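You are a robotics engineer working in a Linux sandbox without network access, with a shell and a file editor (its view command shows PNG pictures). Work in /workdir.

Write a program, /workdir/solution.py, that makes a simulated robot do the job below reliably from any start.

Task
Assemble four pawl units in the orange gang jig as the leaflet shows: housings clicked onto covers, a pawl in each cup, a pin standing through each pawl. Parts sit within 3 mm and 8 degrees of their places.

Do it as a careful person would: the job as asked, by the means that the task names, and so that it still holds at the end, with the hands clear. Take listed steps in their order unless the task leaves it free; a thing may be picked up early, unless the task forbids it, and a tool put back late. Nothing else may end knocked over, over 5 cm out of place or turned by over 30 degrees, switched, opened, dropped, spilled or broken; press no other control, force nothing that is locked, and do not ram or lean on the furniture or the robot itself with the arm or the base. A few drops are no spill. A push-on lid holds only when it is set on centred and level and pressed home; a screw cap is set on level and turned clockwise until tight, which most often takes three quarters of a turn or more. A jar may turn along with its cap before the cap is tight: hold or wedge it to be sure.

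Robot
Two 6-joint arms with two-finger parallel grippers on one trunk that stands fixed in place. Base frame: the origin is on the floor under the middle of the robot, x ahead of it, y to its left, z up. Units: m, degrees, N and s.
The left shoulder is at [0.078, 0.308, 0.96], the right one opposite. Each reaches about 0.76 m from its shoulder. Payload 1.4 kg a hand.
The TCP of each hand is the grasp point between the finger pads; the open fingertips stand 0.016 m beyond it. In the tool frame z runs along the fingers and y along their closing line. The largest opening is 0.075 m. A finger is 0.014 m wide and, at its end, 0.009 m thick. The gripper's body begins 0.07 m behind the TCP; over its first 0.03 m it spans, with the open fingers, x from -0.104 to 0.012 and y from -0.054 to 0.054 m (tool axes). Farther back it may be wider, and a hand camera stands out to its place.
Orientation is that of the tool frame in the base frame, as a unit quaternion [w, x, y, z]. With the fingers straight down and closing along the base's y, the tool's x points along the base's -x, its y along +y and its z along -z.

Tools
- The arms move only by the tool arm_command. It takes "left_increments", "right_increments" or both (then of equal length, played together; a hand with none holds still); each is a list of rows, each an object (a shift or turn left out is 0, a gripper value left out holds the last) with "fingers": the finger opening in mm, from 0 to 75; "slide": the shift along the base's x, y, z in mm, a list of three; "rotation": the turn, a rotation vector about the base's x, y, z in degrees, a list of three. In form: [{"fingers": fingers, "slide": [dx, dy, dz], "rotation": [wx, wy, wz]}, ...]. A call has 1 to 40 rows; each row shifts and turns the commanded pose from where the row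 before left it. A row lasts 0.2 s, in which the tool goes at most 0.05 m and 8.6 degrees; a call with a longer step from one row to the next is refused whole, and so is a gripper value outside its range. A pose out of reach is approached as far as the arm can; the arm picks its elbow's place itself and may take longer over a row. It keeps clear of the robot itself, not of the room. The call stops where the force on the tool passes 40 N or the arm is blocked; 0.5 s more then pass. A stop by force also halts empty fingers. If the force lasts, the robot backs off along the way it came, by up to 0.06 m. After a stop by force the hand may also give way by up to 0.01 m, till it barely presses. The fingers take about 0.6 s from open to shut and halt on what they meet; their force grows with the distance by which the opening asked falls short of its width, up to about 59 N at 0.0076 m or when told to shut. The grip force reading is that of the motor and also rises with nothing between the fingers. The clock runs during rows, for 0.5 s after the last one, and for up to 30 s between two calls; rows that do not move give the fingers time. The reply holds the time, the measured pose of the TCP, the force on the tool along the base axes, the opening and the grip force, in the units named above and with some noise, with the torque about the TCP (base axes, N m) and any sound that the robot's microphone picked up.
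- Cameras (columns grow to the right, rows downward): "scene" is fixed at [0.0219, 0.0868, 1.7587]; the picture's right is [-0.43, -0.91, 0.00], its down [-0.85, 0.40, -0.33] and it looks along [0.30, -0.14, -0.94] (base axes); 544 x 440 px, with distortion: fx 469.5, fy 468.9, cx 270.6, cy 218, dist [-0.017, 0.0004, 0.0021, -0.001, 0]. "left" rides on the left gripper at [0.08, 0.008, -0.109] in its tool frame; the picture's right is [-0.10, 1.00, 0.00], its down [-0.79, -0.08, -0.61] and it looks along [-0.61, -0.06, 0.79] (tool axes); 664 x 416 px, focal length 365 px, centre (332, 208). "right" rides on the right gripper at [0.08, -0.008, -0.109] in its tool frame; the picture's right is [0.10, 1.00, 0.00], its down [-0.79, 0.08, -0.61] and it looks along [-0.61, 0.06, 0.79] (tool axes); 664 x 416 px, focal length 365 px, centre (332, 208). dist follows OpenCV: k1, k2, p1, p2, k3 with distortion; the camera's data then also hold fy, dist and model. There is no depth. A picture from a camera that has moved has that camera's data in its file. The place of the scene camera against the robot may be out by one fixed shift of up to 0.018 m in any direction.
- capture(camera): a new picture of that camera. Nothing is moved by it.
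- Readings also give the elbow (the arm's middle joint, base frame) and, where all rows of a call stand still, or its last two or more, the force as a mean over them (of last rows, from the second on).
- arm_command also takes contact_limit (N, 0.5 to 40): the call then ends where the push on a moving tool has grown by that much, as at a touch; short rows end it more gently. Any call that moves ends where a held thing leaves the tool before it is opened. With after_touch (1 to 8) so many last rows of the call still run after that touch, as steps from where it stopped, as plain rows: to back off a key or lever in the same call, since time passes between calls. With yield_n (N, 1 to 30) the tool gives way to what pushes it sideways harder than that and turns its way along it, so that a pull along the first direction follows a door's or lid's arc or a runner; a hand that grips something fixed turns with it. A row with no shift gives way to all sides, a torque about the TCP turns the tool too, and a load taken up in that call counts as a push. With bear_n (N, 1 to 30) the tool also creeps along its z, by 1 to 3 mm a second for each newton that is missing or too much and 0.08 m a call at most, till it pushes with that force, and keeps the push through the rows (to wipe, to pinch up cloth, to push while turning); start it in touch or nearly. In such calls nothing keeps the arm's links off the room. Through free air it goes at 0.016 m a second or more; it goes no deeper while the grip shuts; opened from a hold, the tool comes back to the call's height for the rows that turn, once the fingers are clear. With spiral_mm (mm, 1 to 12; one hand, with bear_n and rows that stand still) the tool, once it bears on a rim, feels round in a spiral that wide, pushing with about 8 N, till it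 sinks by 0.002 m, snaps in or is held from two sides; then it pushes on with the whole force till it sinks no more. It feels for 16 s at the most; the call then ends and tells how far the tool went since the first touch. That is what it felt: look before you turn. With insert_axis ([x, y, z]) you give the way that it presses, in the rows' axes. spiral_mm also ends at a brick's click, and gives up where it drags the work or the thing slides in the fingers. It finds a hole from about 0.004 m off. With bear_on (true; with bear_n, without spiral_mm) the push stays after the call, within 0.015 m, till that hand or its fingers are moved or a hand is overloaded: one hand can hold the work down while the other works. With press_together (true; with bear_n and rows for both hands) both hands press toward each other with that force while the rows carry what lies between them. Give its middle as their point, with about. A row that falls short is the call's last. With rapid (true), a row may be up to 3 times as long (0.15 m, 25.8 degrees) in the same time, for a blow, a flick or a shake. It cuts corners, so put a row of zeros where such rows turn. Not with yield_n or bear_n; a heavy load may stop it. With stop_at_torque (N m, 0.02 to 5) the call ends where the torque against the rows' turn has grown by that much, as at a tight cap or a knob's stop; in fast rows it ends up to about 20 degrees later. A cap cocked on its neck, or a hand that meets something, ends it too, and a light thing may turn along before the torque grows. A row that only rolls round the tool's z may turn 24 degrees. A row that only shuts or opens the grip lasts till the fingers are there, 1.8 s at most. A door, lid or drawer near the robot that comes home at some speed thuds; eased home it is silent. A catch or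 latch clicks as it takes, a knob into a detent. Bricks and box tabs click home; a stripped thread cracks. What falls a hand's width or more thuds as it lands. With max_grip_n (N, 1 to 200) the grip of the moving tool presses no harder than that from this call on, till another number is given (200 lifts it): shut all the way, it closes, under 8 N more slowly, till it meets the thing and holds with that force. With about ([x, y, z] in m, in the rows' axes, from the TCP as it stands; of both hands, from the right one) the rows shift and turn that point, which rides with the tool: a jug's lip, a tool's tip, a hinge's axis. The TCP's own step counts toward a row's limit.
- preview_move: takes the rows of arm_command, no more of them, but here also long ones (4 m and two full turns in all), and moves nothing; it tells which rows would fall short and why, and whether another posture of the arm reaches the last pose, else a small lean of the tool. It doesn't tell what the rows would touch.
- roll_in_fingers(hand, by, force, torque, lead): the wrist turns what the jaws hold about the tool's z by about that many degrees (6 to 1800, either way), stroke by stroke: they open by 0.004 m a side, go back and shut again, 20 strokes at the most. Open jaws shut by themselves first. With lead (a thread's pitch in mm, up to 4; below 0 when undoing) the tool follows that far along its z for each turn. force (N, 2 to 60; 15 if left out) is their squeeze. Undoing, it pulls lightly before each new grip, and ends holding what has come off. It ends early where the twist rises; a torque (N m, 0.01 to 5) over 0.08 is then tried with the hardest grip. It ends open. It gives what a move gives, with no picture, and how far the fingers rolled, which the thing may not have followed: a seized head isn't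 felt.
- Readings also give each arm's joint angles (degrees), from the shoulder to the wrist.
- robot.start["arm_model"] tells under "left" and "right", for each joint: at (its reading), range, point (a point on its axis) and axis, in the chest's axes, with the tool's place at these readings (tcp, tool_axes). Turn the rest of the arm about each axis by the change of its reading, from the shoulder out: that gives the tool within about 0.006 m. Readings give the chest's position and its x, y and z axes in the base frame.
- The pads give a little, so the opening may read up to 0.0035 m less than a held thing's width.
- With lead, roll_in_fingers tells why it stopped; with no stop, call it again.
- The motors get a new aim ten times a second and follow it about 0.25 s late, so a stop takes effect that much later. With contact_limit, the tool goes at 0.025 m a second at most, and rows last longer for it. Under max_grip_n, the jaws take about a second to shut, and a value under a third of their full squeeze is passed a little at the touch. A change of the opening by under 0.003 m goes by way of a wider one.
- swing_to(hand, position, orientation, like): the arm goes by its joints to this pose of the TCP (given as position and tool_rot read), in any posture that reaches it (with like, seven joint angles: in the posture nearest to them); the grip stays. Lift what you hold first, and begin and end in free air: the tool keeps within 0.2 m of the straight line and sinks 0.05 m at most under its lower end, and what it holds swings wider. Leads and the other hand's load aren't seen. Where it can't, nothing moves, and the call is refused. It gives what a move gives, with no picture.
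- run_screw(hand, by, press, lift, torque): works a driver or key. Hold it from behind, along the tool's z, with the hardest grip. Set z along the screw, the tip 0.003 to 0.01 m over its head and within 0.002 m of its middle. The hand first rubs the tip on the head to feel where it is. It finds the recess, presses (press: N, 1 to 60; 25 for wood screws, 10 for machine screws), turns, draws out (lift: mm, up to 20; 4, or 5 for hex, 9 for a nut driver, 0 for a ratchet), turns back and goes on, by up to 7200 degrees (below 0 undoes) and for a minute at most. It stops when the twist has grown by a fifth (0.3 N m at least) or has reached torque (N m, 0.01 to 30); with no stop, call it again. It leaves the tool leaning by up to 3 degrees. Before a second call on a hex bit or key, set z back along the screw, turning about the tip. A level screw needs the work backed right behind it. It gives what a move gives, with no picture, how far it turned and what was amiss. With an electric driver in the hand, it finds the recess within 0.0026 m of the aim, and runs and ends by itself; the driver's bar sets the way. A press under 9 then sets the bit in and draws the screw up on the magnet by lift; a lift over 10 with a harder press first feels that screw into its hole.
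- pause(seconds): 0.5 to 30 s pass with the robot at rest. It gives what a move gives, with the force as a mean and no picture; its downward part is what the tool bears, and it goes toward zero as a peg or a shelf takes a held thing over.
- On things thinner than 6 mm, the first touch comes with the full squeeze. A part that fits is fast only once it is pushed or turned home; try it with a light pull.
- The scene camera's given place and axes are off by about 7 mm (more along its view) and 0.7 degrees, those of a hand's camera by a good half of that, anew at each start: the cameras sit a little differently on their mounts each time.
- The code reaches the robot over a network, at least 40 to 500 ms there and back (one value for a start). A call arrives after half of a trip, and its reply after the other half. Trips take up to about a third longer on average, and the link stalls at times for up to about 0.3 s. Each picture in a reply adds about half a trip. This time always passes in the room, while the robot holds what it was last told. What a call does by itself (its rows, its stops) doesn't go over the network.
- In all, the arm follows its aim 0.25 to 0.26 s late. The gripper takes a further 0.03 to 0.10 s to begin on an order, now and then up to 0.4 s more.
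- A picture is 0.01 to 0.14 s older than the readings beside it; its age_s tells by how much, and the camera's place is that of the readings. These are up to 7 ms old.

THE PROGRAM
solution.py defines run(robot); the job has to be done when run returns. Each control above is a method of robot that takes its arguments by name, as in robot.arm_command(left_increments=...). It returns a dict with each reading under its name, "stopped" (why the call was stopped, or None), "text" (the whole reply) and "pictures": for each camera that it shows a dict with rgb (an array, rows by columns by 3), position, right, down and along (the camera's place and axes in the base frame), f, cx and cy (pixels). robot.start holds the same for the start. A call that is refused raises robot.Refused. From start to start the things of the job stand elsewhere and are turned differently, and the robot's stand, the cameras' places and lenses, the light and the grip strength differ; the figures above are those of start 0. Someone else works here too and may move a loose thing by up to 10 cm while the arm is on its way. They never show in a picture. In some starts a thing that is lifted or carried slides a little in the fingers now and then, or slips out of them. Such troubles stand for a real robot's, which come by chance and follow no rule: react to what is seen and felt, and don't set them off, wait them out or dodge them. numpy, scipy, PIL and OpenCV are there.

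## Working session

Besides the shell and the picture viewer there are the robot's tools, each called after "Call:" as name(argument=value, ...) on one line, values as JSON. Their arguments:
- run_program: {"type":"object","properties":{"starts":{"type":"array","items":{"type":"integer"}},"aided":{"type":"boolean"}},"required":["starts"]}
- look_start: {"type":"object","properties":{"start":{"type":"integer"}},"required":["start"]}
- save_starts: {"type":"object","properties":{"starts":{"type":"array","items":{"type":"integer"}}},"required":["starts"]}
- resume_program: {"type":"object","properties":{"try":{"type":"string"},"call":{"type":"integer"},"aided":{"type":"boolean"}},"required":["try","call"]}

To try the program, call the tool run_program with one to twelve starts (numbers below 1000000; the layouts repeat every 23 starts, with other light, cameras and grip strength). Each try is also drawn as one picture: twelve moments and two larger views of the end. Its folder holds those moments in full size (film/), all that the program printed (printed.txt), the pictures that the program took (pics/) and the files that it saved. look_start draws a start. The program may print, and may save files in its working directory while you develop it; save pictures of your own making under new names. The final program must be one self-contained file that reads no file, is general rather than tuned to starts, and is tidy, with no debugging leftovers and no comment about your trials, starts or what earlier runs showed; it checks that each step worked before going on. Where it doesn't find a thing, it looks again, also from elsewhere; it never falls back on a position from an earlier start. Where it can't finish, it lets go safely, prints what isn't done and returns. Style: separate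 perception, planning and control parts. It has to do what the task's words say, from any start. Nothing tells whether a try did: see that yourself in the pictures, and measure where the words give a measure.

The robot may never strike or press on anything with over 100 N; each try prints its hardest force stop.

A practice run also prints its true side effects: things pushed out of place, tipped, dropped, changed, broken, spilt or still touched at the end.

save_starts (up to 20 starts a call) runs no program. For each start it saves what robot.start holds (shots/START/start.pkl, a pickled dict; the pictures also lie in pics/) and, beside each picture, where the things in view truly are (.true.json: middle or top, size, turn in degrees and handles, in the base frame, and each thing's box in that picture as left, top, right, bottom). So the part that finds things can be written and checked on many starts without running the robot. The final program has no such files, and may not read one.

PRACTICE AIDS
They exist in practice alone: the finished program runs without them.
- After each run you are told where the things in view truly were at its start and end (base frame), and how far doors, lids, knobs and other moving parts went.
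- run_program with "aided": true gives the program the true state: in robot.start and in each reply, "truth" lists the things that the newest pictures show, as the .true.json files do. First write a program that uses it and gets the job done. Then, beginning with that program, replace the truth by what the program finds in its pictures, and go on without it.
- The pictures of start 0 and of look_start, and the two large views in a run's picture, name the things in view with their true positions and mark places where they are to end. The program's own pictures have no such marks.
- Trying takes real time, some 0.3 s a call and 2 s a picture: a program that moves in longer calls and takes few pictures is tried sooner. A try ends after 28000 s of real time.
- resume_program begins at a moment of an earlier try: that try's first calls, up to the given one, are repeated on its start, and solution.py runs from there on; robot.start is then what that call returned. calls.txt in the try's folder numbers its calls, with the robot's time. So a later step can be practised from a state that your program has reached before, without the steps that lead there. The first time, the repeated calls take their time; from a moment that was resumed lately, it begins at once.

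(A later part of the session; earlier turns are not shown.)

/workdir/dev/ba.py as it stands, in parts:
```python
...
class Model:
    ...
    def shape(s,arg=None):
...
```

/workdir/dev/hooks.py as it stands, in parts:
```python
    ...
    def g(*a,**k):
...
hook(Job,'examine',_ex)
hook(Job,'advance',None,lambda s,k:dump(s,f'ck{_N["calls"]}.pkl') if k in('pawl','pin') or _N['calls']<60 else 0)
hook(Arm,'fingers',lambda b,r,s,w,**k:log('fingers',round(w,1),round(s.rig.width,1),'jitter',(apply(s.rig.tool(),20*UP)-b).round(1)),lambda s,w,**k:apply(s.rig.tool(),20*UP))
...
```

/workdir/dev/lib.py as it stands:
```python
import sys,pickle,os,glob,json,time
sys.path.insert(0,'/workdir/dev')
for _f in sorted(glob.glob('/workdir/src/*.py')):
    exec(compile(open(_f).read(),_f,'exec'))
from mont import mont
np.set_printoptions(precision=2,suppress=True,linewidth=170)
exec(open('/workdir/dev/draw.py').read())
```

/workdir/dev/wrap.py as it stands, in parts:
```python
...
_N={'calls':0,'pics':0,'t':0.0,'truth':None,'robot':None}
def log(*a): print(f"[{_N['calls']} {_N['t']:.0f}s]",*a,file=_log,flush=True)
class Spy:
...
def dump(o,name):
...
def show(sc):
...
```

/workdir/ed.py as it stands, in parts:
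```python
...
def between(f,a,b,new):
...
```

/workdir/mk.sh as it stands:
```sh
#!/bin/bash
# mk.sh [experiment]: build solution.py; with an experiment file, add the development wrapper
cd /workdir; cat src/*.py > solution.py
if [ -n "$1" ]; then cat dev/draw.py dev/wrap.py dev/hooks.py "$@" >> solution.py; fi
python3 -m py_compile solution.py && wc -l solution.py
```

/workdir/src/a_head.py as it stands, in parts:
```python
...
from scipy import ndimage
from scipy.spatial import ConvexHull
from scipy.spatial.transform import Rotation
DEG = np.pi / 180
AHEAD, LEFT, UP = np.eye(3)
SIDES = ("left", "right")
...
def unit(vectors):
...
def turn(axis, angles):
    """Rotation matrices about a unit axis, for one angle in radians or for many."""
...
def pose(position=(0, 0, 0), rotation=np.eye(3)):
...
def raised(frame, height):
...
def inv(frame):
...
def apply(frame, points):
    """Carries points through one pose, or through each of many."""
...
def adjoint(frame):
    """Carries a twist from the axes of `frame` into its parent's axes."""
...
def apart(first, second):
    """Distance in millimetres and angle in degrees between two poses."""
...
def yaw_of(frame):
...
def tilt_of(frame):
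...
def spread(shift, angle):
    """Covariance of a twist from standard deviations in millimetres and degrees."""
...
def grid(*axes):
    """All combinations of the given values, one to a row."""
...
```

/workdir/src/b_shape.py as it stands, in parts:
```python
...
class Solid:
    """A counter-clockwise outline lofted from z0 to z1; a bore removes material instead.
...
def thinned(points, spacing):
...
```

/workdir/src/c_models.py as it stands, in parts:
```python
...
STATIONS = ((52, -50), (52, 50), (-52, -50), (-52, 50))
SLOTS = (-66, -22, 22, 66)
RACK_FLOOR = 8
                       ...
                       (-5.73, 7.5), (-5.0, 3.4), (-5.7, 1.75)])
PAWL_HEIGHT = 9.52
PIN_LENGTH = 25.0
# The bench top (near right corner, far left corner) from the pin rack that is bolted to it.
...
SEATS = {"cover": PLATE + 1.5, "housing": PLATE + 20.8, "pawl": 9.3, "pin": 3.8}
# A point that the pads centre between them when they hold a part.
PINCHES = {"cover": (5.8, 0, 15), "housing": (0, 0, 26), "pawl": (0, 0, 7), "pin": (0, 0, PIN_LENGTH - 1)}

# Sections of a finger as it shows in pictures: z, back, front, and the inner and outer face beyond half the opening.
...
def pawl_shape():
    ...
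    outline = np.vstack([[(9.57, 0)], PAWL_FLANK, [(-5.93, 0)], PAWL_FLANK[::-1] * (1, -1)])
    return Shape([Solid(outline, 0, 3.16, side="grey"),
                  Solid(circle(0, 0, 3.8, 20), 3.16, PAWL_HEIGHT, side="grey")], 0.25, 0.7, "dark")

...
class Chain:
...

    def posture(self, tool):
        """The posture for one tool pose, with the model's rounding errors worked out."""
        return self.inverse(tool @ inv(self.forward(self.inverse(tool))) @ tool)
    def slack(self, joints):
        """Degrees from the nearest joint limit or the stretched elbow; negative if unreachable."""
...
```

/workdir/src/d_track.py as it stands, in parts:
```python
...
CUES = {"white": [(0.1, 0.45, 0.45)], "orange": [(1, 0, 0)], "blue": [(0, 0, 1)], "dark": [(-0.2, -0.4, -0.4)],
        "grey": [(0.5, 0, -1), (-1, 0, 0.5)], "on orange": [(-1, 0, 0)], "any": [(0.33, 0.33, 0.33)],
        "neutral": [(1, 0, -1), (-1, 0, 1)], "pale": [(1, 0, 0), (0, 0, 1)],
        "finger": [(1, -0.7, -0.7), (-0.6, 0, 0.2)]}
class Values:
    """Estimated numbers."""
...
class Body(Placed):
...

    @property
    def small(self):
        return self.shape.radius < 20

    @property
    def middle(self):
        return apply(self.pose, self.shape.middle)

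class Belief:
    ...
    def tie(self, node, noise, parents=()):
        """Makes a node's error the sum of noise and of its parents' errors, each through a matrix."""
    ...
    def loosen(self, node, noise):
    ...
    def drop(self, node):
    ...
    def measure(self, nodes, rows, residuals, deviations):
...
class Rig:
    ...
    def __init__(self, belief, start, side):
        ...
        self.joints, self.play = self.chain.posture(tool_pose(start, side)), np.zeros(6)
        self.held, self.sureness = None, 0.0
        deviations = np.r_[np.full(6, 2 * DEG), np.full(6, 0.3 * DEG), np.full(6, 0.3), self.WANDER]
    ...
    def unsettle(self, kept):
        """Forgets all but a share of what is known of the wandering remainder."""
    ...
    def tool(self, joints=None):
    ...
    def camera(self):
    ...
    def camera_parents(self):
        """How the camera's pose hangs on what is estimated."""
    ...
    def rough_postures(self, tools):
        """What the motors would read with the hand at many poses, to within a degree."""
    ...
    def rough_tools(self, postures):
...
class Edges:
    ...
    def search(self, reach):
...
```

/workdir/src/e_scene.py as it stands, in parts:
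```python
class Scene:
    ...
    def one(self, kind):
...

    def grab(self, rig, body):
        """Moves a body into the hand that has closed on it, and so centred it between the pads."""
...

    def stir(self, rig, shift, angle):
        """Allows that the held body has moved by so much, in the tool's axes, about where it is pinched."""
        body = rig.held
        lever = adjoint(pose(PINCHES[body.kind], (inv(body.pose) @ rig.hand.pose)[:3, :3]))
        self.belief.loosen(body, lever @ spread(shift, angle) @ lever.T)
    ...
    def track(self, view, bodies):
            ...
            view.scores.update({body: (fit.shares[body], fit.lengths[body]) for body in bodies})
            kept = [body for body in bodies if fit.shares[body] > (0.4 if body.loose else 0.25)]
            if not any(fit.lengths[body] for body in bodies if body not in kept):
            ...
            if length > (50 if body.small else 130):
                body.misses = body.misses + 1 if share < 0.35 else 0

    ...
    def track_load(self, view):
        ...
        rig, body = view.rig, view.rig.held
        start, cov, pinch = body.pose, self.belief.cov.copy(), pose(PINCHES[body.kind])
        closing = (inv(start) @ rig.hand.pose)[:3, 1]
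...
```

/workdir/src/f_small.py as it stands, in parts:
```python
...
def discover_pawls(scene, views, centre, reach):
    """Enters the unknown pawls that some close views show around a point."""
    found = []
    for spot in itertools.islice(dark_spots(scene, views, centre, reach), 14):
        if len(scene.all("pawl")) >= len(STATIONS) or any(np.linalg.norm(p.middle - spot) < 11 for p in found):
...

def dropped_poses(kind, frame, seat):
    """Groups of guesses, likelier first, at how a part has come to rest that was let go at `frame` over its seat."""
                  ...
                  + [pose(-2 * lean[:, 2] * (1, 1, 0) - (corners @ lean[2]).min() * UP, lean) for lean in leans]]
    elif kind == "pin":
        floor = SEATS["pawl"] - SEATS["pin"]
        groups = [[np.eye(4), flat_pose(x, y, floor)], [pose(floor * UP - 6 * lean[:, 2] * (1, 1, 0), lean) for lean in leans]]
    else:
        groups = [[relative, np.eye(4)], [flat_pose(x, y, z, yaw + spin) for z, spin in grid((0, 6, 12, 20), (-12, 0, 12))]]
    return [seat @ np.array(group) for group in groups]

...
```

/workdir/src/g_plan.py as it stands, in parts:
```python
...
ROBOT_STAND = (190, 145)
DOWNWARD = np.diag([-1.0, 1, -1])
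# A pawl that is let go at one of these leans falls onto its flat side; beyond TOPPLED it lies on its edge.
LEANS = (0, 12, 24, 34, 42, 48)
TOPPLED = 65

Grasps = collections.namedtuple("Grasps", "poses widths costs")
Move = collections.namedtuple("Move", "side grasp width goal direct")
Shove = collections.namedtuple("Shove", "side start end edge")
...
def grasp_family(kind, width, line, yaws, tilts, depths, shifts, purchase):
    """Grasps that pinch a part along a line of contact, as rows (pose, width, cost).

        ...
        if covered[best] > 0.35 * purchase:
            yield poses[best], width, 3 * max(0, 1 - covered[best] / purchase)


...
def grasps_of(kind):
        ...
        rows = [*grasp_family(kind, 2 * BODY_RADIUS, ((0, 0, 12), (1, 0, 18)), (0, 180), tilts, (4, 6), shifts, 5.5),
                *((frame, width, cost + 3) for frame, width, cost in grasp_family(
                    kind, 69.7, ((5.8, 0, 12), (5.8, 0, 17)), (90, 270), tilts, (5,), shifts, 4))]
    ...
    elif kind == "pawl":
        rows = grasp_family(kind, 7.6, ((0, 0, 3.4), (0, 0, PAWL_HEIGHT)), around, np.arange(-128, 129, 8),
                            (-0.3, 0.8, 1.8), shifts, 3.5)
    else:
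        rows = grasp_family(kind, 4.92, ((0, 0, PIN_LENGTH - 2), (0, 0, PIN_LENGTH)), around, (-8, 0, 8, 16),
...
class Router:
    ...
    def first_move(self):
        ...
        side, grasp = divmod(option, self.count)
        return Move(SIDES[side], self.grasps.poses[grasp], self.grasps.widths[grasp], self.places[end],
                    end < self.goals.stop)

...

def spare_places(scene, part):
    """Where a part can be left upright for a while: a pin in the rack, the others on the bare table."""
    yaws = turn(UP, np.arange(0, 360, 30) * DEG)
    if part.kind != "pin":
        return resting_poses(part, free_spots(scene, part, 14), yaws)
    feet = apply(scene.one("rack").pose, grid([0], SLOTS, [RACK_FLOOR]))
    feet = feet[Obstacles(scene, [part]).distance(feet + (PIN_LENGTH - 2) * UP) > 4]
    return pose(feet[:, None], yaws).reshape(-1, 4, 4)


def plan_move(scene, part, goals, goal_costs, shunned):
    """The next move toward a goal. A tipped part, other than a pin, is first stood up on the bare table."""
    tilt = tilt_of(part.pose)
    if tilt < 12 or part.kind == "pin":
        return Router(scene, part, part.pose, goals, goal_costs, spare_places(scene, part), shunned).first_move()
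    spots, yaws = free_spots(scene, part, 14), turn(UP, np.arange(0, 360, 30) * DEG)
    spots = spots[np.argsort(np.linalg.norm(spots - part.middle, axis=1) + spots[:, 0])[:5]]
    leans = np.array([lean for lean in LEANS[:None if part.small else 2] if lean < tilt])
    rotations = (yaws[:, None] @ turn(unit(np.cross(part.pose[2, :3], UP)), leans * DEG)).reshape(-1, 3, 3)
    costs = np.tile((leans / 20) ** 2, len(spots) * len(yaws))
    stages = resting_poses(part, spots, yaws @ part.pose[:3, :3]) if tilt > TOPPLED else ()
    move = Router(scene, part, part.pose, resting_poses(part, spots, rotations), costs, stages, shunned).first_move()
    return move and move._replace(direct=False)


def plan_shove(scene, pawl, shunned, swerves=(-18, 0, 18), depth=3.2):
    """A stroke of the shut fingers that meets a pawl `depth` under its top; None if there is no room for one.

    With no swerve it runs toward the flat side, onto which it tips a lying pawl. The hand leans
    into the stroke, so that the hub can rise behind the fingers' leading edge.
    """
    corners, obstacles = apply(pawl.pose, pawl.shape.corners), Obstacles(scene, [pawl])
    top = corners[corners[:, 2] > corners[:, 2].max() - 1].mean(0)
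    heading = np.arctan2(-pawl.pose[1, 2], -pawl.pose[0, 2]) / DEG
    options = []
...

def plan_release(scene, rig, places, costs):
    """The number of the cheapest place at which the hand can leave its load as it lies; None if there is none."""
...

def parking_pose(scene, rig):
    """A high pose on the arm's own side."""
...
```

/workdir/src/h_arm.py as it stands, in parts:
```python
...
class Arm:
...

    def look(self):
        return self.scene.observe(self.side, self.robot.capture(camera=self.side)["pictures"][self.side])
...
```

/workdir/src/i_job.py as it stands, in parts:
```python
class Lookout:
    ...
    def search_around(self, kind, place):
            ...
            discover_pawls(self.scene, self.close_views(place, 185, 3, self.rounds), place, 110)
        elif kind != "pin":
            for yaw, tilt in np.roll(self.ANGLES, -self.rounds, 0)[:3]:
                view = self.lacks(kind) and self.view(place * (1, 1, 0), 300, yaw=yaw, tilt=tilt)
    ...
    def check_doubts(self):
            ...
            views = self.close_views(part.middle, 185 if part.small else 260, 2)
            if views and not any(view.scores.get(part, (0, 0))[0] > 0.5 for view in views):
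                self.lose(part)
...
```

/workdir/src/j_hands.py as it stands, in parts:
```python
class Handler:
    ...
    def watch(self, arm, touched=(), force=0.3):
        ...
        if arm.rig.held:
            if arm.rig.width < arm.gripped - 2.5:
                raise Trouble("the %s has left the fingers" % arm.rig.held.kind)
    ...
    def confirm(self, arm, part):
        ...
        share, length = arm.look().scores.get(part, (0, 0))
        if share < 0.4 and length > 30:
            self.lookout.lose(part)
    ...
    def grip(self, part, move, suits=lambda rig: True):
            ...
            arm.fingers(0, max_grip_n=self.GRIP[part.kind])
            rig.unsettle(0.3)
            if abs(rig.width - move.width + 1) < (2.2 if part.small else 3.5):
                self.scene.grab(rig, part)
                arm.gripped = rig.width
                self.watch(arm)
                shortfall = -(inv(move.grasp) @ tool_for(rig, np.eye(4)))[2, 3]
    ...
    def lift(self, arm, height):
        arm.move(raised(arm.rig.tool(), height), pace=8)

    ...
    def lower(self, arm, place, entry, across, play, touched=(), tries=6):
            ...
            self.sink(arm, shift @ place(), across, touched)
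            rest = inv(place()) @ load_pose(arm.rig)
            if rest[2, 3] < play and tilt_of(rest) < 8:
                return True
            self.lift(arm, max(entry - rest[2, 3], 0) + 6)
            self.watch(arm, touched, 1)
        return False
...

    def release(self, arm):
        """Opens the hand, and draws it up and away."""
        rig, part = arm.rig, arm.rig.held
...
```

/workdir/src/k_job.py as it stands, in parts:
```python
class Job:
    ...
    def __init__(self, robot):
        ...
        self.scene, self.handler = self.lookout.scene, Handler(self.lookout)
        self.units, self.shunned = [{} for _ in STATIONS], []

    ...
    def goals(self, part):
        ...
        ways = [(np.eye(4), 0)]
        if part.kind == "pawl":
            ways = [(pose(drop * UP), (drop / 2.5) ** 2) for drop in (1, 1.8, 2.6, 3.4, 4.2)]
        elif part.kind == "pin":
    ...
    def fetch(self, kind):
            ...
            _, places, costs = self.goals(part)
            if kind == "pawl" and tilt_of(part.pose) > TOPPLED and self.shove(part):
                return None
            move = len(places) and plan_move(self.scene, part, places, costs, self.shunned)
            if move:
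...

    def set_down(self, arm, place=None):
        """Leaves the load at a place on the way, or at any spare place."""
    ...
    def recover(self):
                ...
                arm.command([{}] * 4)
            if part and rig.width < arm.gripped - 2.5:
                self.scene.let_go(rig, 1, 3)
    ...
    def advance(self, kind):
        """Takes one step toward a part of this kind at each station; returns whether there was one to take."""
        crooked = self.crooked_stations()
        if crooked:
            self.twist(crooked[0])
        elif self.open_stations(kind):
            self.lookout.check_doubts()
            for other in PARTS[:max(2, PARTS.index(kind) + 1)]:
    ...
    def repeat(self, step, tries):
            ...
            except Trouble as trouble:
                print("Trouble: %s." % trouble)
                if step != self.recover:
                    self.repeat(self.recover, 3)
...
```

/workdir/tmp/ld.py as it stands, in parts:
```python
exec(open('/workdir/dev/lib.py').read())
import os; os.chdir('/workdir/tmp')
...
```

```bash
cd /workdir; cat > tmp/e5.py <<'EOF'
import sys; sys.path.insert(0,'/workdir'); from ed import *
sub('a_','from scipy.spatial import ConvexHull','from scipy.sparse.csgraph import dijkstra\nfrom scipy.spatial import ConvexHull')
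sub('c_','''# A point that the pads centre between them when they hold a part.
PINCHES = {"cover": (5.8, 0, 15), "housing": (0, 0, 26), "pawl": (0, 0, 7), "pin": (0, 0, PIN_LENGTH - 1)}
''','')
sub('c_','PAWL_HEIGHT = 9.52\n','PAWL_CORNERS = ((9.57, 0), (-5.73, 7.5), (-5.73, -7.5))\nPAWL_PLATE, PAWL_HEIGHT = 3.16, 9.52\n')
sub('c_','Solid(outline, 0, 3.16, side','Solid(outline, 0, PAWL_PLATE, side')
sub('c_','20), 3.16, PAWL_HEIGHT','20), PAWL_PLATE, PAWL_HEIGHT')
sub('d_','self.held, self.sureness = None, 0.0','self.held, self.pinch, self.sureness = None, None, 0.0')
between('e_','    def grab(self','    def stir(','''    def grab(self, rig, body, pinch):
        """Moves a body into the hand, whose pads have centred its point `pinch` and squared it up."""
        frame = inv(rig.camera()) @ body.pose
        parents = [(node, -adjoint(inv(frame)) @ matrix) for node, matrix in rig.camera_parents()]
        self.put(body, frame, np.zeros((6, 6)), [(body, np.eye(6)), *parents])
        body.carrier, rig.held, rig.pinch, rig.sureness = rig.side, body, pinch, 1.0
        self.stir(rig, (0.3, 2, 0.2), (2, 1.5, 2.5))
        self.belief.loosen(body, spread(0, (0, 0, 4 * (body.kind == "pawl"))))
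        in_hand = inv(rig.hand.pose) @ body.pose
        closing = in_hand[1, :3]
        square = np.array([AHEAD, LEFT] if abs(closing[2]) > 0.7 else [UP])
        rows = np.vstack([np.r_[closing, np.cross(pinch, closing)], np.c_[0 * square, np.cross(square, closing)]])
        self.belief.measure([body, rig.hand], np.c_[rows, -rows @ adjoint(inv(in_hand))],
                            -np.r_[apply(in_hand, pinch)[1], square @ closing], [0.2] + [0.8 * DEG] * len(square))

''')
sub('e_','pose(PINCHES[body.kind], (inv','pose(rig.pinch, (inv')
sub('e_','pose(PINCHES[body.kind])','pose(rig.pinch)')
sub('e_','''            kept = [body for body in bodies if fit.shares[body] > (0.4 if body.loose else 0.25)]''',
 '''            kept = [body for body in bodies if fit.shares[body] > body.least_share]''')
sub('e_','body.misses + 1 if share < 0.35 else 0','body.misses + 1 if share < body.least_share else 0')
sub('d_','''    @property
    def middle(self):''','''    @property
    def least_share(self):
        """How much of its outline a picture must bear out to show it; a pin's shank is often too faint."""
        return 0.4 if self.loose and self.kind != "pin" else 0.24

    @property
    def middle(self):''')
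sub('f_','''    found = []
    for spot in''','''    if len(views) < 2:
        return []
    found = []
    for spot in''')
sub('d_','''    def posture(self, tool):
        """What the motors will read once''','''    def within_limits(self, tools):
        """Poses near the given ones that keep the joints off their limits; not a number beyond the arm's length."""
        low, high = self.chain.limits
        return self.rough_tools(np.clip(self.rough_postures(tools), low + 2.5 * DEG, high - 2.5 * DEG))

    def posture(self, tool):
        """What the motors will read once''')

# planning
between('g_','# A pawl that is let go at one','Grasps = coll','''# Leans at which a part may be let go, and their costs. Under BALANCE a pawl falls onto its flat side by
# itself, somewhat over it with a stroke of the open fingers, and beyond that onto its edge.
LEANS = {0: 0, 12: 0.4, 24: 1.5, 34: 3, 44: 5, 58: 5, 100: 12, 115: 12, 180: 20}
BALANCE = 50

''')
sub('g_','''"Grasps", "poses widths costs")''','''"Grasps", "poses widths pinches costs")''')
sub('g_','''"side grasp width goal direct")''','''"side grasp width pinch goal direct")''')
sub('g_','as rows (pose, width, cost).','as rows (pose, width, pinch, cost).')
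sub('g_','''            yield poses[best], width, 3 * max(0, 1 - covered[best] / purchase)
''','''            yield poses[best], width, line[7], 3 * max(0, 1 - covered[best] / purchase)


def corner_grasps():
    """Grasps that pinch a corner of the pawl's plate flatwise, just clear of the hub."""
    for corner in np.c_[PAWL_CORNERS, np.zeros(3)]:
        for swing, shift, flip in grid((-28, -14, 0, 14, 28), (-3.5, 0, 3.5), (1, -1)):
            outward = turn(UP, swing * DEG) @ unit(corner)
            purchase, sideways = corner @ outward - 4.8, np.cross(outward, UP)
            pinch = corner - purchase / 2 * outward + PAWL_PLATE / 2 * UP
            position = pinch + (FINGERTIP - purchase / 2) * outward + shift * sideways
            yield pose(position, np.c_[flip * sideways, flip * UP, -outward]), PAWL_PLATE, pinch, \\
                1.5 * (4.8 - purchase) + abs(shift) / 4
''')
sub('g_','''*((frame, width, cost + 3) for frame, width, cost in grasp_family(''','''*((*grasp, cost + 3) for *grasp, cost in grasp_family(''')
sub('g_','''        rows = grasp_family(kind, 7.6, ((0, 0, 3.4), (0, 0, PAWL_HEIGHT)), around, np.arange(-128, 129, 8),
                            (-0.3, 0.8, 1.8), shifts, 3.5)
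''','''        rows = [*grasp_family(kind, 7.6, ((0, 0, 3.4), (0, 0, PAWL_HEIGHT)), around, np.arange(-56, 57, 8),
                              (-0.3, 0.8, 1.8), shifts, 3.5),
                *grasp_family(kind, 15.4, ((1.85, 0, 0), (1.85, 0, PAWL_PLATE)), (90, 270), np.arange(132, 229, 8),
                              (3, 4.5), shifts, 3),
                *corner_grasps()]
''')
sub('g_','''        return Move(SIDES[side], self.grasps.poses[grasp], self.grasps.widths[grasp], self.places[end],
                    end < self.goals.stop)''','''        return Move(SIDES[side], *(field[grasp] for field in self.grasps[:3]), self.places[end], end < self.goals.stop)''')
between('g_','def spare_places(','def plan_shove(','''def spare_places(scene, part):
    """Where a part can be left upright for a while: a pin in the rack, the others on the bare table."""
    if part.kind != "pin":
        return resting_poses(part, free_spots(scene, part, 14), YAWS)
    feet = apply(scene.one("rack").pose, grid([0], SLOTS, [RACK_FLOOR]))
    feet = feet[Obstacles(scene, [part]).distance(feet + (PIN_LENGTH - 2) * UP) > 4]
    return pose(feet[:, None], YAWS).reshape(-1, 4, 4)


def leaning_places(scene, part, near, top, most):
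    """Poses and their costs in which a part can be let go over the bare table near a point.

    They lean by up to `most` degrees, such that the part's own direction `top` comes toward upright.
    """
    spots = free_spots(scene, part, 14)
    spots = spots[np.argsort(np.linalg.norm(spots - near, axis=1) + spots[:, 0])[:5]]
    leans, drops = [lean for lean in LEANS if lean <= max(most, 0)], np.array([0, 2.5])
    rotations = YAWS[:, None] @ turn(unit(np.cross(top, UP)), np.multiply(leans, DEG))
    places = raised(resting_poses(part, spots, rotations.reshape(-1, 3, 3))[:, None], drops).reshape(-1, 4, 4)
    costs = np.add.outer([LEANS[lean] for lean in leans], drops).ravel()
    return places, np.tile(costs, len(spots) * len(YAWS))


def plan_move(scene, part, goals, goal_costs, shunned):
    """The next move toward a goal. A tipped part, other than a pin, is first stood up on the bare table."""
    tilt = tilt_of(part.pose)
    if tilt < 12 or part.kind == "pin":
        return Router(scene, part, part.pose, goals, goal_costs, spare_places(scene, part), shunned).first_move()
    places, costs = leaning_places(scene, part, part.middle, part.pose[2, :3], tilt - 5 if part.small else 12)
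    move = Router(scene, part, part.pose, places, costs, (), shunned).first_move()
    return move and move._replace(direct=False)


''')
sub('g_','DOWNWARD = np.diag([-1.0, 1, -1])\n','DOWNWARD = np.diag([-1.0, 1, -1])\nYAWS = turn(UP, np.arange(0, 360, 30) * DEG)\n')
between('g_','def plan_release(','def parking_pose(','''def stroke_after(place):
    """How the open fingers go sideways to lay a pawl flat that they have let go in a steep pose."""
    return -16 * unit(place[:3, 2] * (1, 1, 0)) * (BALANCE < tilt_of(place) < 80)


def plan_release(scene, rig, places, costs):
    """The number of the cheapest place at which the hand can leave its load as it lies; None if there is none."""
    tools, obstacles = tool_for(rig, places), Obstacles(scene)
    costs = costs + reach_costs(rig, tools)
    for index in np.argsort(costs)[:min(150, np.isfinite(costs).sum())]:
        way = pose([np.zeros(3), *(stroke_after(places[index]) + np.outer((0, 8, 22), UP))]) @ tools[index]
        if obstacles.clearance(way, release_width(rig.width)).min() > 0:
            return index
    return None


def plan_set_down(scene, rig, wanted):
    """Where the hand can leave its load for a while: at the wanted place or else a spare one; None if nowhere."""
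    def choices():
        if wanted is not None:
            yield wanted[None], 0
        here, places = rig.tool()[:3, 3], spare_places(scene, rig.held)
        yield places, np.linalg.norm(places[:, :3, 3] - here, axis=1) / 100
        yield leaning_places(scene, rig.held, here, -tool_for(rig, np.eye(4))[:3, 2], 180)

    for places, costs in choices():
        index = plan_release(scene, rig, places, costs)
        if index is not None:
            return places[index]
    return None


def way_points(rig, tool):
    """Poses over a tool pose, some of them drawn back toward the arm's shoulder."""
    back = unit((rig.chain.points[0] - tool[:3, 3]) * (1, 1, 0))
    retreats, heights = grid((0, 40, 110), (90, 115, 150, 200)).T
    return rig.within_limits(pose(np.outer(retreats, back)) @ raised(tool, np.maximum(heights - tool[2, 3], 0)))


def plan_transit(scene, rig, goal):
    """Tool poses by way of which the hand gets to a goal, lifting as little as is safe; None if there are none."""
    obstacles, start = Obstacles(scene), rig.tool()
    load = apply(inv(rig.hand.pose) @ rig.held.pose, thinned(rig.held.shape.skin, 8)) if rig.held else None
    ends = obstacles.clearance(np.array([start, goal]), rig.width, load)

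    def are_clear(tools):
        distances = np.linalg.norm(tools[:, None, :3, 3] - [start[:3, 3], goal[:3, 3]], axis=2)
        return obstacles.clearance(tools, rig.width, load) >= np.minimum(12, (ends - 1 + 0.15 * distances).min(1))

    @functools.cache
    def is_open(first, second):
        return are_clear(rig.rough_tools(np.linspace(postures[first], postures[second], 13))).all()

    vias = np.array([*way_points(rig, start), *way_points(rig, goal), pose((330, 180 * rig.outward, 240), DOWNWARD)])
    vias = vias[rig.chain.slack(rig.rough_postures(vias)) > 1]
    tools = np.array([start, goal, *vias[are_clear(vias)]])
    postures, steps, low = rig.rough_postures(tools), tools[:, None, :3, 3] - tools[:, :3, 3], tools[:, 2, 3] < 82
    lengths = 30 + np.linalg.norm(steps, axis=2) + 50 * np.linalg.norm(postures[:, None] - postures, axis=2)
    lengths[(low[:, None] | low) & (np.linalg.norm(steps[..., :2], axis=2) > 42)] = np.inf
    while rig.chain.slack(postures[1]) > 1:
        previous, route = dijkstra(lengths, indices=0, return_predecessors=True)[1], [1]
        if previous[1] < 0:
            break
        while route[0]:
            route.insert(0, previous[route[0]])
        blocked = next((leg for leg in zip(route, route[1:]) if not is_open(*leg)), None)
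        if blocked is None:
            return tools[route[1:]]
        lengths[blocked] = np.inf
    return None


''')
sub('g_','''def plan_shove(scene, pawl, shunned, swerves=(-18, 0, 18), depth=3.2):''','''def plan_shove(scene, pawl, shunned, swerves=(-18, 0, 18), depth=3.2):''')

# control
sub('h_','''    def look(self):''','''    def lost_hold(self):
        return self.rig.width < max(self.gripped - 2.5, 0.9)

    def look(self):''')
sub('j_','if arm.rig.width < arm.gripped - 2.5:','if arm.lost_hold():')
sub('j_','if share < 0.4 and length > 30:','if share < part.least_share and length > 30:')
sub('j_','''            if abs(rig.width - move.width + 1) < (2.2 if part.small else 3.5):
                self.scene.grab(rig, part)
''','''            if rig.width > 1 and abs(rig.width - move.width + 1) < (2.2 if part.small else 3.5):
                self.scene.grab(rig, part, move.pinch)
''')
sub('j_','''        arm.move(raised(arm.rig.tool(), height), pace=8)''','''        arm.move(arm.rig.within_limits(raised(arm.rig.tool(), height)), pace=8)''')
sub('j_','''            rest = inv(place()) @ load_pose(arm.rig)
            if rest[2, 3] < play and tilt_of(rest) < 8:
                return True
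            self.lift(arm, max(entry - rest[2, 3], 0) + 6)
''','''            height = (load_pose(arm.rig) - place())[2, 3]
            if height < play and tilt_of(inv(place()) @ load_pose(arm.rig)) < 8:
                return True
            self.lift(arm, max(entry - height, 0) + 6)
''')
sub('j_','''    def release(self, arm):
        """Opens the hand, and draws it up and away."""''','''    def release(self, arm, stroke=np.zeros(3)):
        """Opens the hand, and draws it up and away, after a stroke if one is given."""''')
sub('j_','''        rig.unsettle(0.3)
        self.lift(arm, self.HOVER[part.kind])
''','''        rig.unsettle(0.3)
        if stroke.any():
            arm.move(pose(stroke) @ rig.tool(), pace=3)
        self.lift(arm, self.HOVER[part.kind])
''')
between('k_','''            if kind == "pawl" and tilt_of(part.pose) > TOPPLED''','            move = len(places)','')
between('k_','    def set_down(','        if part.kind == "pawl":\n            self.lookout.lose','''    def set_down(self, arm, wanted=None):
        """Leaves the load at a place on the way, or at any spare place."""
        part, place = arm.rig.held, plan_set_down(self.scene, arm.rig, wanted)
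        if place is None:
            raise Trouble("there is no place to leave the %s" % part.kind)
        self.handler.lower(arm, lambda: place, *((13, 0.8, 3) if part.kind == "pin" else (6, 2.5, 4)), tries=3)
        self.handler.release(arm, stroke_after(place))
''')
sub('k_','if part and rig.width < arm.gripped - 2.5:','if part and arm.lost_hold():')
sub('k_','''        crooked = self.crooked_stations()
        if crooked:
''','''        crooked = self.crooked_stations()
        if any(rig.held for rig in self.scene.rigs.values()):
            self.recover()
        elif crooked:
''')
sub('k_','''                print("Trouble: %s." % trouble)
''','''                if str(trouble) not in self.troubles[-2:]:
                    print("Trouble: %s." % trouble)
                self.troubles.append(str(trouble))
''')
sub('k_','self.units, self.shunned = [{} for _ in STATIONS], []','self.units, self.shunned, self.troubles = [{} for _ in STATIONS], [], []')
sub('i_','''        elif kind != "pin":
            for yaw, tilt in np.roll''','''        elif kind == "pin":
            discover_pins(self.scene, self.close_views(place, 185, 2, self.rounds))
        else:
            for yaw, tilt in np.roll''')
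sub('i_','''        elif kind != "pin":
            self.search_bench(kind)''','''        elif kind == "pin":
            for place in apply(self.scene.one("rack").pose, grid([0], SLOTS, [20])):
                if self.lacks(kind):
                    self.search_around(kind, place)
        else:
            self.search_bench(kind)''')
sub('i_','''view.scores.get(part, (0, 0))[0] > 0.5 for''','''view.scores.get(part, (0, 0))[0] > part.least_share + 0.1 for''')
sub('f_','def dropped_poses(','''def discover_pins(scene, views):
    """Enters the unknown pins that some close views show standing in the rack."""
    for frame in scene.one("rack").pose @ pose(grid([0], SLOTS, [RACK_FLOOR])):
        if views and all(apart(pin.pose, frame)[0] > 10 for pin in scene.all("pin")):
            scene.adopt(views, [("pin", frame, spread(0.4, (1.5, 1.5, 0)))], 0.3, 40)


def dropped_poses(''')
EOF
python3 tmp/e5.py; grep -n "TOPPLED\|PINCHES" src/*.py dev/hooks.py; cat dev/x4.py dev/x5.py
cat > tmp/t1.py <<'EOF'
exec(open('/workdir/tmp/ld.py').read())
def grow(sc):
    for r in sc.rigs.values():
        old=r.bloom.values; sc.belief.drop(r.bloom); r.bloom=Values(np.r_[old,np.zeros(len(CUES)+1-len(old))]); sc.belief.tie(r.bloom,0.3**2*np.eye(r.bloom.size))
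def fmt(x): return f"{x[:3,3].round(1)} yaw {yaw_of(x):.1f} tilt {float(tilt_of(x)):.1f}"
J=load('/workdir/runs/026_start51/state.pkl'); sc=J.scene
rig=sc.rigs['left']; t=time.time(); print([fmt(x) for x in plan_transit(sc,rig,parking_pose(sc,rig))],time.time()-t)
J=load('/workdir/runs/026_start35/state.pkl'); sc=J.scene
rig=sc.rigs['right']; print(fmt(rig.tool()),rig.held); t=time.time(); print([fmt(x) for x in plan_transit(sc,rig,pose((360,40,110),DOWNWARD))],time.time()-t)
t=time.time(); g=grasps_of('pawl'); print(len(g.poses),[(w,(g.widths==w).sum()) for w in set(g.widths)],time.time()-t)
for r in (46,47):
  for f in sorted(glob.glob(f'/workdir/runs/026_start{r}/ck*.pkl')):
    J=load(f); sc=J.scene
    for p in J.loose('pawl'):
        if tilt_of(p.pose)>12 and not p.carrier:
            t=time.time(); mv=plan_move(sc,p,[],[],[]); print(r,f[-9:],fmt(p.pose),mv and (mv.side,round(mv.width,1),apply(mv.grasp,FINGERTIP*UP).round(1),fmt(mv.goal),round(180-float(tilt_of(p.pose@mv.grasp))),round(180-float(tilt_of(mv.goal@mv.grasp)))),round(time.time()-t,1))
EOF
python3 tmp/t1.py
```

```text
def run(robot):
    J=Job(Spy(robot))
    try: J.run()
    except Exception: traceback.print_exc()
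    show(J.scene); dump(J,'state.pkl')
_cr=Arm.creep; _sh=Arm.shift; _T=[]
def cr(s,tool,pt,*a):
    _T[:]=[tool,pt]; r=_cr(s,tool,pt,*a); _T[:]=[]; return r
def sh(s,o,*a):
    _sh(s,o,*a)
    if _T: log('   step',o,'miss',apply(_T[0],_T[1])-apply(s.rig.tool(),_T[1]))
Arm.creep=cr; Arm.shift=sh
def run(robot):
    Spy(robot); J=load('/workdir/runs/015_start12/ck314.pkl'); _N['calls']=314; J.lookout.survey=lambda:0
    try: J.run()
    except Exception: traceback.print_exc()
    show(J.scene)
['[442.4 132.7 267.2] yaw -14.4 tilt 160.4', '[270. 450. 240.] yaw 0.0 tilt 180.0'] 0.22328925132751465
[ 592.6 -268.8   73.1] yaw -123.9 tilt 177.3 <__main__.Body object at 0x7f91569c1450>
['[ 552.6 -271.1  150. ] yaw -123.9 tilt 177.3', '[360.  40. 115.] yaw 150.8 tilt 180.0', '[360.  40. 110.] yaw 0.0 tilt 180.0'] 0.7202401161193848
1174 [(np.float64(3.16), np.int64(90)), (np.float64(15.4), np.int64(52)), (np.float64(7.6), np.int64(1032))] 6.945672512054443
46 ck365.pkl [521.5 121.3  13.8] yaw 12.0 tilt 107.8 ('left', np.float64(3.2), array([4.8, 0. , 1.6]), '[304.5 143.2   5.5] yaw 30.0 tilt 58.0', 18, 32) 17.3
46 ck365.pkl [531.1 152.9  13.6] yaw -6.3 tilt 108.3 ('left', np.float64(3.2), array([-0.1,  5.9,  1.6]), '[306.4 142.3   5.7] yaw -120.0 tilt 58.0', 29, 38) 14.4
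46 ck438.pkl [521.6 121.2  13.8] yaw 11.9 tilt 107.7 ('left', np.float64(3.2), array([4.8, 0. , 1.6]), '[304.5 143.2   5.5] yaw 30.0 tilt 58.0', 18, 32) 12.3
46 ck438.pkl [531.2 152.8  13.6] yaw -6.3 tilt 108.3 ('left', np.float64(3.2), array([-0.1,  5.9,  1.6]), '[306.4 142.2   5.8] yaw -120.0 tilt 58.0', 29, 38) 10.8
46 ck472.pkl [531.2 152.8  13.6] yaw -6.2 tilt 107.9 ('left', np.float64(3.2), array([-0.1,  5.9,  1.6]), '[306.4 142.2   5.8] yaw -120.0 tilt 58.0', 29, 38) 11.3
46 ck501.pkl [531.2 152.9  13.6] yaw -6.4 tilt 107.7 ('left', np.float64(3.2), array([-0.1,  5.9,  1.6]), '[306.4 142.2   5.8] yaw -120.0 tilt 58.0', 28, 38) 10.4
46 ck513.pkl [531.2 152.9  13.6] yaw -6.4 tilt 107.7 ('left', np.float64(3.2), array([-0.1,  5.9,  1.6]), '[306.4 142.2   5.8] yaw -120.0 tilt 58.0', 28, 38) 9.1
47 ck330.pkl [600.9 216.9  10.3] yaw 72.9 tilt 25.8 ('left', np.float64(7.6), array([-0.1, -0.2,  4.7]), '[350.4 239.4   0.5] yaw 0.0 tilt 0.0', 34, 8) 11.6
47 ck330.pkl [592.4 353.4  11.7] yaw -87.2 tilt 43.2 ('left', np.float64(7.6), array([1. , 3.6, 8.8]), '[349.5 357.8   2.9] yaw 0.0 tilt 24.0', 17, 33) 10.9
47 ck391.pkl [601.1 217.   10.4] yaw 73.2 tilt 26.6 ('left', np.float64(7.6), array([-0.1, -0.2,  4.7]), '[350.4 239.4   0.5] yaw 0.0 tilt 0.0', 35, 8) 13.8
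47 ck391.pkl [592.5 353.6  11.5] yaw -86.3 tilt 43.1 ('left', np.float64(7.6), array([1. , 3.6, 8.8]), '[349.4 357.8   2.9] yaw 0.0 tilt 24.0', 17, 33) 14.2
47 ck412.pkl [592.6 353.5  11.5] yaw -86.3 tilt 43.1 ('left', np.float64(7.6), array([1. , 3.6, 8.8]), '[349.4 357.8   2.9] yaw 0.0 tilt 24.0', 17, 33) 11.8
47 ck541.pkl [615.7 194.2   9. ] yaw -78.0 tilt 178.3 None 10.6
47 ck549.pkl [615.7 194.3   9. ] yaw -78.0 tilt 178.3 None 10.0
47 ck556.pkl [615.7 194.3   9. ] yaw -77.9 tilt 178.3 None 11.6
47 ck622.pkl [615.7 194.9   8.9] yaw -80.0 tilt 178.3 None 10.6
```

```bash
cd /workdir; cat > tmp/e5.py <<'EOF'
import sys; sys.path.insert(0,'/workdir'); from ed import *
between('g_','def leaning_places(','def plan_shove(','''def leaning_places(scene, part, near, tops, most):
    """Poses and their costs in which a part can be let go over the bare table near a point.

    They lean by up to `most` degrees, such that one of the part's own directions `tops` comes toward upright.
    """
    spots = free_spots(scene, part, 14)
    spots = spots[np.argsort(np.linalg.norm(spots - near, axis=1) + spots[:, 0])[:4]]
    leans, drops = [lean for lean in LEANS if lean <= most], np.array([0, 2.5])
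    rotations = YAWS[:, None, None] @ [turn(unit(np.cross(top, UP)), np.multiply(leans, DEG)) for top in tops]
    places = raised(resting_poses(part, spots, rotations.reshape(-1, 3, 3))[:, None], drops).reshape(-1, 4, 4)
    return places, np.resize(np.add.outer([LEANS[lean] for lean in leans], drops), len(places))


def plan_move(scene, part, goals, goal_costs, shunned):
    """The next move toward a goal. A tipped part, other than a pin, is first stood up on the bare table."""
    tilt = tilt_of(part.pose)
    if tilt < 12 or part.kind == "pin":
        return Router(scene, part, part.pose, goals, goal_costs, spare_places(scene, part), shunned).first_move()
    tops = [part.pose[2, :3]] if tilt < 150 else [LEFT, -LEFT]
    places, costs = leaning_places(scene, part, part.middle, tops, tilt + 8 if part.small else 12)
    move = Router(scene, part, part.pose, places, costs, (), shunned).first_move()
    return move and move._replace(direct=False)


''')
sub('g_','-tool_for(rig, np.eye(4))[:3, 2], 180)','[-tool_for(rig, np.eye(4))[:3, 2]], 180)')
EOF
python3 tmp/e5.py; python3 tmp/t1.py | tail -5
cat > dev/x5.py <<'EOF'
def run(robot):
    J=Job(Spy(robot)); sc=J.scene
    def truths():
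        for t in _N['truth'] or []:
            if 'pawl' in t['name']: log('   TRUE',np.array(t['centre'])*1000-(0,0,740),t['yaw'],t['tilt'])
    def step():
        if any(r.held for r in sc.rigs.values()): J.recover(); return True
        J.lookout.check_doubts(); J.lookout.search('pawl',widely=False); truths(); dump(J,f'ck{_N["calls"]}.pkl')
        for p in J.loose('pawl'):
            if tilt_of(p.pose)>12:
                mv=plan_move(sc,p,[],[],J.shunned)
                if not mv: log('NOMOVE',fmt(p.pose)); continue
                J.shunned.append((mv.side,p.pose@mv.grasp))
                J.deliver(J.handler.pick(p,mv,lambda r:True),mv); return True
    try:
        J.repeat(J.lookout.survey,3); J.repeat(step,9)
    except Exception: traceback.print_exc()
    show(J.scene); dump(J,'state.pkl')
EOF
./mk.sh dev/x5.py
```

```text
47 ck412.pkl [592.6 353.5  11.5] yaw -86.3 tilt 43.1 ('left', np.float64(7.6), array([1. , 3.6, 8.8]), '[349.4 357.8   2.9] yaw 0.0 tilt 24.0', 17, 33) 8.1
47 ck541.pkl [615.7 194.2   9. ] yaw -78.0 tilt 178.3 None 14.8
47 ck549.pkl [615.7 194.3   9. ] yaw -78.0 tilt 178.3 None 14.4
47 ck556.pkl [615.7 194.3   9. ] yaw -77.9 tilt 178.3 None 13.0
47 ck622.pkl [615.7 194.9   8.9] yaw -80.0 tilt 178.3 None 12.7
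2642 solution.py
```

Call:
run_program(starts=[46,10,18,20], aided=true)

```text
start 46: the program ran to its end; ended at 296 s after 120 calls; force stops 0; side effects: none; picture: runs/027_start46/film.png
truly, at the start (base frame, m): small cover middle [0.42, -0.37, 0.75], turned -161.0 degrees; hub pawl middle [0.533, 0.246, 0.753], turned -87.0 degrees; pivot pin middle [0.545, -0.184, 0.76], turned -90.0 degrees; small cover middle [0.339, -0.24, 0.75], turned 128.0 degrees; hub pawl middle [0.546, 0.21, 0.761], turned -50.0 degrees; pivot pin middle [0.545, -0.228, 0.76], turned -90.0 degrees; small cover middle [0.448, -0.225, 0.75], turned 179.0 degrees; hub pawl middle [0.545, 0.145, 0.753], turned 13.0 degrees; pivot pin middle [0.545, -0.272, 0.76], turned -90.0 degrees; small cover middle [0.539, -0.098, 0.75], turned 11.0 degrees; hub pawl middle [0.527, 0.117, 0.755], turned -167.0 degrees; pivot pin middle [0.545, -0.316, 0.76], turned -90.0 degrees; small housing middle [0.314, 0.172, 0.757], turned 9.0 degrees; small housing middle [0.309, 0.324, 0.757], turned 79.0 degrees; small housing middle [0.448, 0.142, 0.757], turned 19.0 degrees; small housing middle [0.412, 0.278, 0.757], turned -90.0 degrees
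truly, at the end (base frame, m): small cover middle [0.42, -0.37, 0.75], turned -161.0 degrees; hub pawl middle [0.533, 0.246, 0.753], turned -87.0 degrees; small cover middle [0.339, -0.24, 0.75], turned 128.0 degrees; hub pawl middle [0.546, 0.21, 0.761], turned -50.0 degrees; small cover middle [0.448, -0.225, 0.75], turned 179.0 degrees; hub pawl middle [0.551, 0.014, 0.745], turned 0.0 degrees; small cover middle [0.539, -0.098, 0.75], turned 11.0 degrees; hub pawl middle [0.501, 0.351, 0.745], turned 120.0 degrees; pivot pin middle [0.545, -0.316, 0.76], turned -90.0 degrees; small housing middle [0.314, 0.172, 0.757], turned 9.0 degrees; small housing middle [0.309, 0.324, 0.757], turned 79.0 degrees; small housing middle [0.448, 0.142, 0.757], turned 19.0 degrees; small housing middle [0.412, 0.278, 0.757], turned -90.0 degrees

start 10: the program ran to its end; ended at 212 s after 76 calls; force stops 0; side effects: none; picture: runs/027_start10/film.png
truly, at the start (base frame, m): small cover middle [0.315, -0.131, 0.75], turned 172.0 degrees; hub pawl middle [0.557, 0.298, 0.753], turned -94.0 degrees; small cover middle [0.357, -0.23, 0.75], turned -164.0 degrees; hub pawl middle [0.535, 0.264, 0.758], turned -59.0 degrees; small cover middle [0.466, -0.212, 0.75], turned 105.0 degrees; hub pawl middle [0.535, 0.215, 0.753], turned -23.0 degrees; small cover middle [0.547, -0.403, 0.75], turned 179.0 degrees; hub pawl middle [0.556, 0.16, 0.752], turned 40.0 degrees; small housing middle [0.39, 0.204, 0.757], turned 10.0 degrees; small housing middle [0.336, 0.323, 0.757], turned 126.0 degrees; small housing middle [0.558, 0.036, 0.757], turned -86.0 degrees; small housing middle [0.456, 0.315, 0.757], turned 177.0 degrees
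truly, at the end (base frame, m): small cover middle [0.315, -0.131, 0.75], turned 172.0 degrees; hub pawl middle [0.557, 0.298, 0.753], turned -94.0 degrees; small cover middle [0.357, -0.23, 0.75], turned -164.0 degrees; hub pawl middle [0.3, 0.232, 0.745], turned 31.0 degrees; small cover middle [0.466, -0.212, 0.75], turned 105.0 degrees; hub pawl middle [0.535, 0.215, 0.753], turned -23.0 degrees; small cover middle [0.547, -0.403, 0.75], turned 179.0 degrees; hub pawl middle [0.556, 0.16, 0.752], turned 40.0 degrees; small housing middle [0.328, 0.174, 0.757], turned 9.0 degrees; small housing middle [0.336, 0.323, 0.757], turned 126.0 degrees; small housing middle [0.558, 0.036, 0.757], turned -86.0 degrees; small housing middle [0.456, 0.315, 0.757], turned 177.0 degrees

start 18: the program ran to its end; ended at 348 s after 152 calls; force stops 0; side effects: none; picture: runs/027_start18/film.png
truly, at the start (base frame, m): small cover middle [0.319, -0.051, 0.75], turned 65.0 degrees; hub pawl middle [0.545, 0.393, 0.757], turned -98.0 degrees; small cover middle [0.322, -0.165, 0.75], turned -170.0 degrees; hub pawl middle [0.546, 0.36, 0.761], turned -50.0 degrees; pivot pin middle [0.545, -0.078, 0.76], turned -90.0 degrees; small cover middle [0.451, -0.229, 0.75], turned -85.0 degrees; hub pawl middle [0.559, 0.333, 0.753], turned -27.0 degrees; pivot pin middle [0.545, -0.122, 0.76], turned -90.0 degrees; small cover middle [0.442, -0.079, 0.75], turned 111.0 degrees; hub pawl middle [0.547, 0.275, 0.761], turned 30.0 degrees; pivot pin middle [0.545, -0.166, 0.76], turned -90.0 degrees; small housing middle [0.459, 0.523, 0.757], turned -92.0 degrees; small housing middle [0.342, 0.385, 0.757], turned -53.0 degrees; small housing middle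 [0.535, 0.072, 0.757], turned -175.0 degrees; small housing middle [0.653, 0.449, 0.757], turned -108.0 degrees
truly, at the end (base frame, m): small cover middle [0.319, -0.051, 0.75], turned 65.0 degrees; hub pawl middle [0.54, 0.394, 0.753], turned -109.0 degrees; small cover middle [0.322, -0.165, 0.75], turned -170.0 degrees; hub pawl middle [0.546, 0.36, 0.761], turned -50.0 degrees; small cover middle [0.451, -0.229, 0.75], turned -85.0 degrees; hub pawl middle [0.422, 0.308, 0.745], turned 1.0 degrees; small cover middle [0.442, -0.079, 0.75], turned 111.0 degrees; hub pawl middle [0.547, 0.275, 0.761], turned 30.0 degrees; small housing middle [0.459, 0.523, 0.757], turned -92.0 degrees; small housing middle [0.342, 0.385, 0.757], turned -53.0 degrees; small housing middle [0.535, 0.072, 0.757], turned -175.0 degrees; small housing middle [0.653, 0.449, 0.757], turned -108.0 degrees; leaflet middle [0.728, 0.144, 0.873], turned -84.0 degrees
Trouble: a pawl is not where it was.

start 20: the program ran to its end; ended at 237 s after 89 calls; force stops 0; side effects: none; picture: runs/027_start20/film.png
truly, at the start (base frame, m): small cover middle [0.444, -0.111, 0.75], turned 83.0 degrees; hub pawl middle [0.605, 0.297, 0.755], turned -101.0 degrees; pivot pin middle [0.595, -0.134, 0.76], turned -90.0 degrees; small cover middle [0.369, -0.237, 0.75], turned 66.0 degrees; hub pawl middle [0.596, 0.26, 0.761], turned -50.0 degrees; small cover middle [0.474, -0.22, 0.75], turned -89.0 degrees; hub pawl middle [0.597, 0.218, 0.761], turned -10.0 degrees; pivot pin middle [0.595, -0.222, 0.76], turned -90.0 degrees; small cover middle [0.502, -0.373, 0.75], turned 80.0 degrees; hub pawl middle [0.612, 0.17, 0.752], turned 77.0 degrees;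 pivot pin middle [0.595, -0.266, 0.76], turned -90.0 degrees; small housing middle [0.364, 0.163, 0.757], turned 93.0 degrees; small housing middle [0.338, 0.402, 0.757], turned 80.0 degrees; small housing middle [0.767, 0.279, 0.757], turned -166.0 degrees; small housing middle [0.469, 0.322, 0.757], turned 1.0 degrees
truly, at the end (base frame, m): small cover middle [0.444, -0.111, 0.75], turned 83.0 degrees; hub pawl middle [0.502, 0.224, 0.745], turned -157.0 degrees; small cover middle [0.369, -0.237, 0.75], turned 66.0 degrees; hub pawl middle [0.596, 0.26, 0.761], turned -50.0 degrees; small cover middle [0.474, -0.22, 0.75], turned -89.0 degrees; small cover middle [0.502, -0.373, 0.75], turned 80.0 degrees; hub pawl middle [0.612, 0.17, 0.752], turned 77.0 degrees; small housing middle [0.364, 0.163, 0.757], turned 93.0 degrees; small housing middle [0.338, 0.402, 0.757], turned 80.0 degrees; small housing middle [0.767, 0.279, 0.757], turned -166.0 degrees; small housing middle [0.469, 0.322, 0.757], turned 1.0 degrees; leaflet middle [0.758, -0.074, 0.873], turned -81.0 degrees
```

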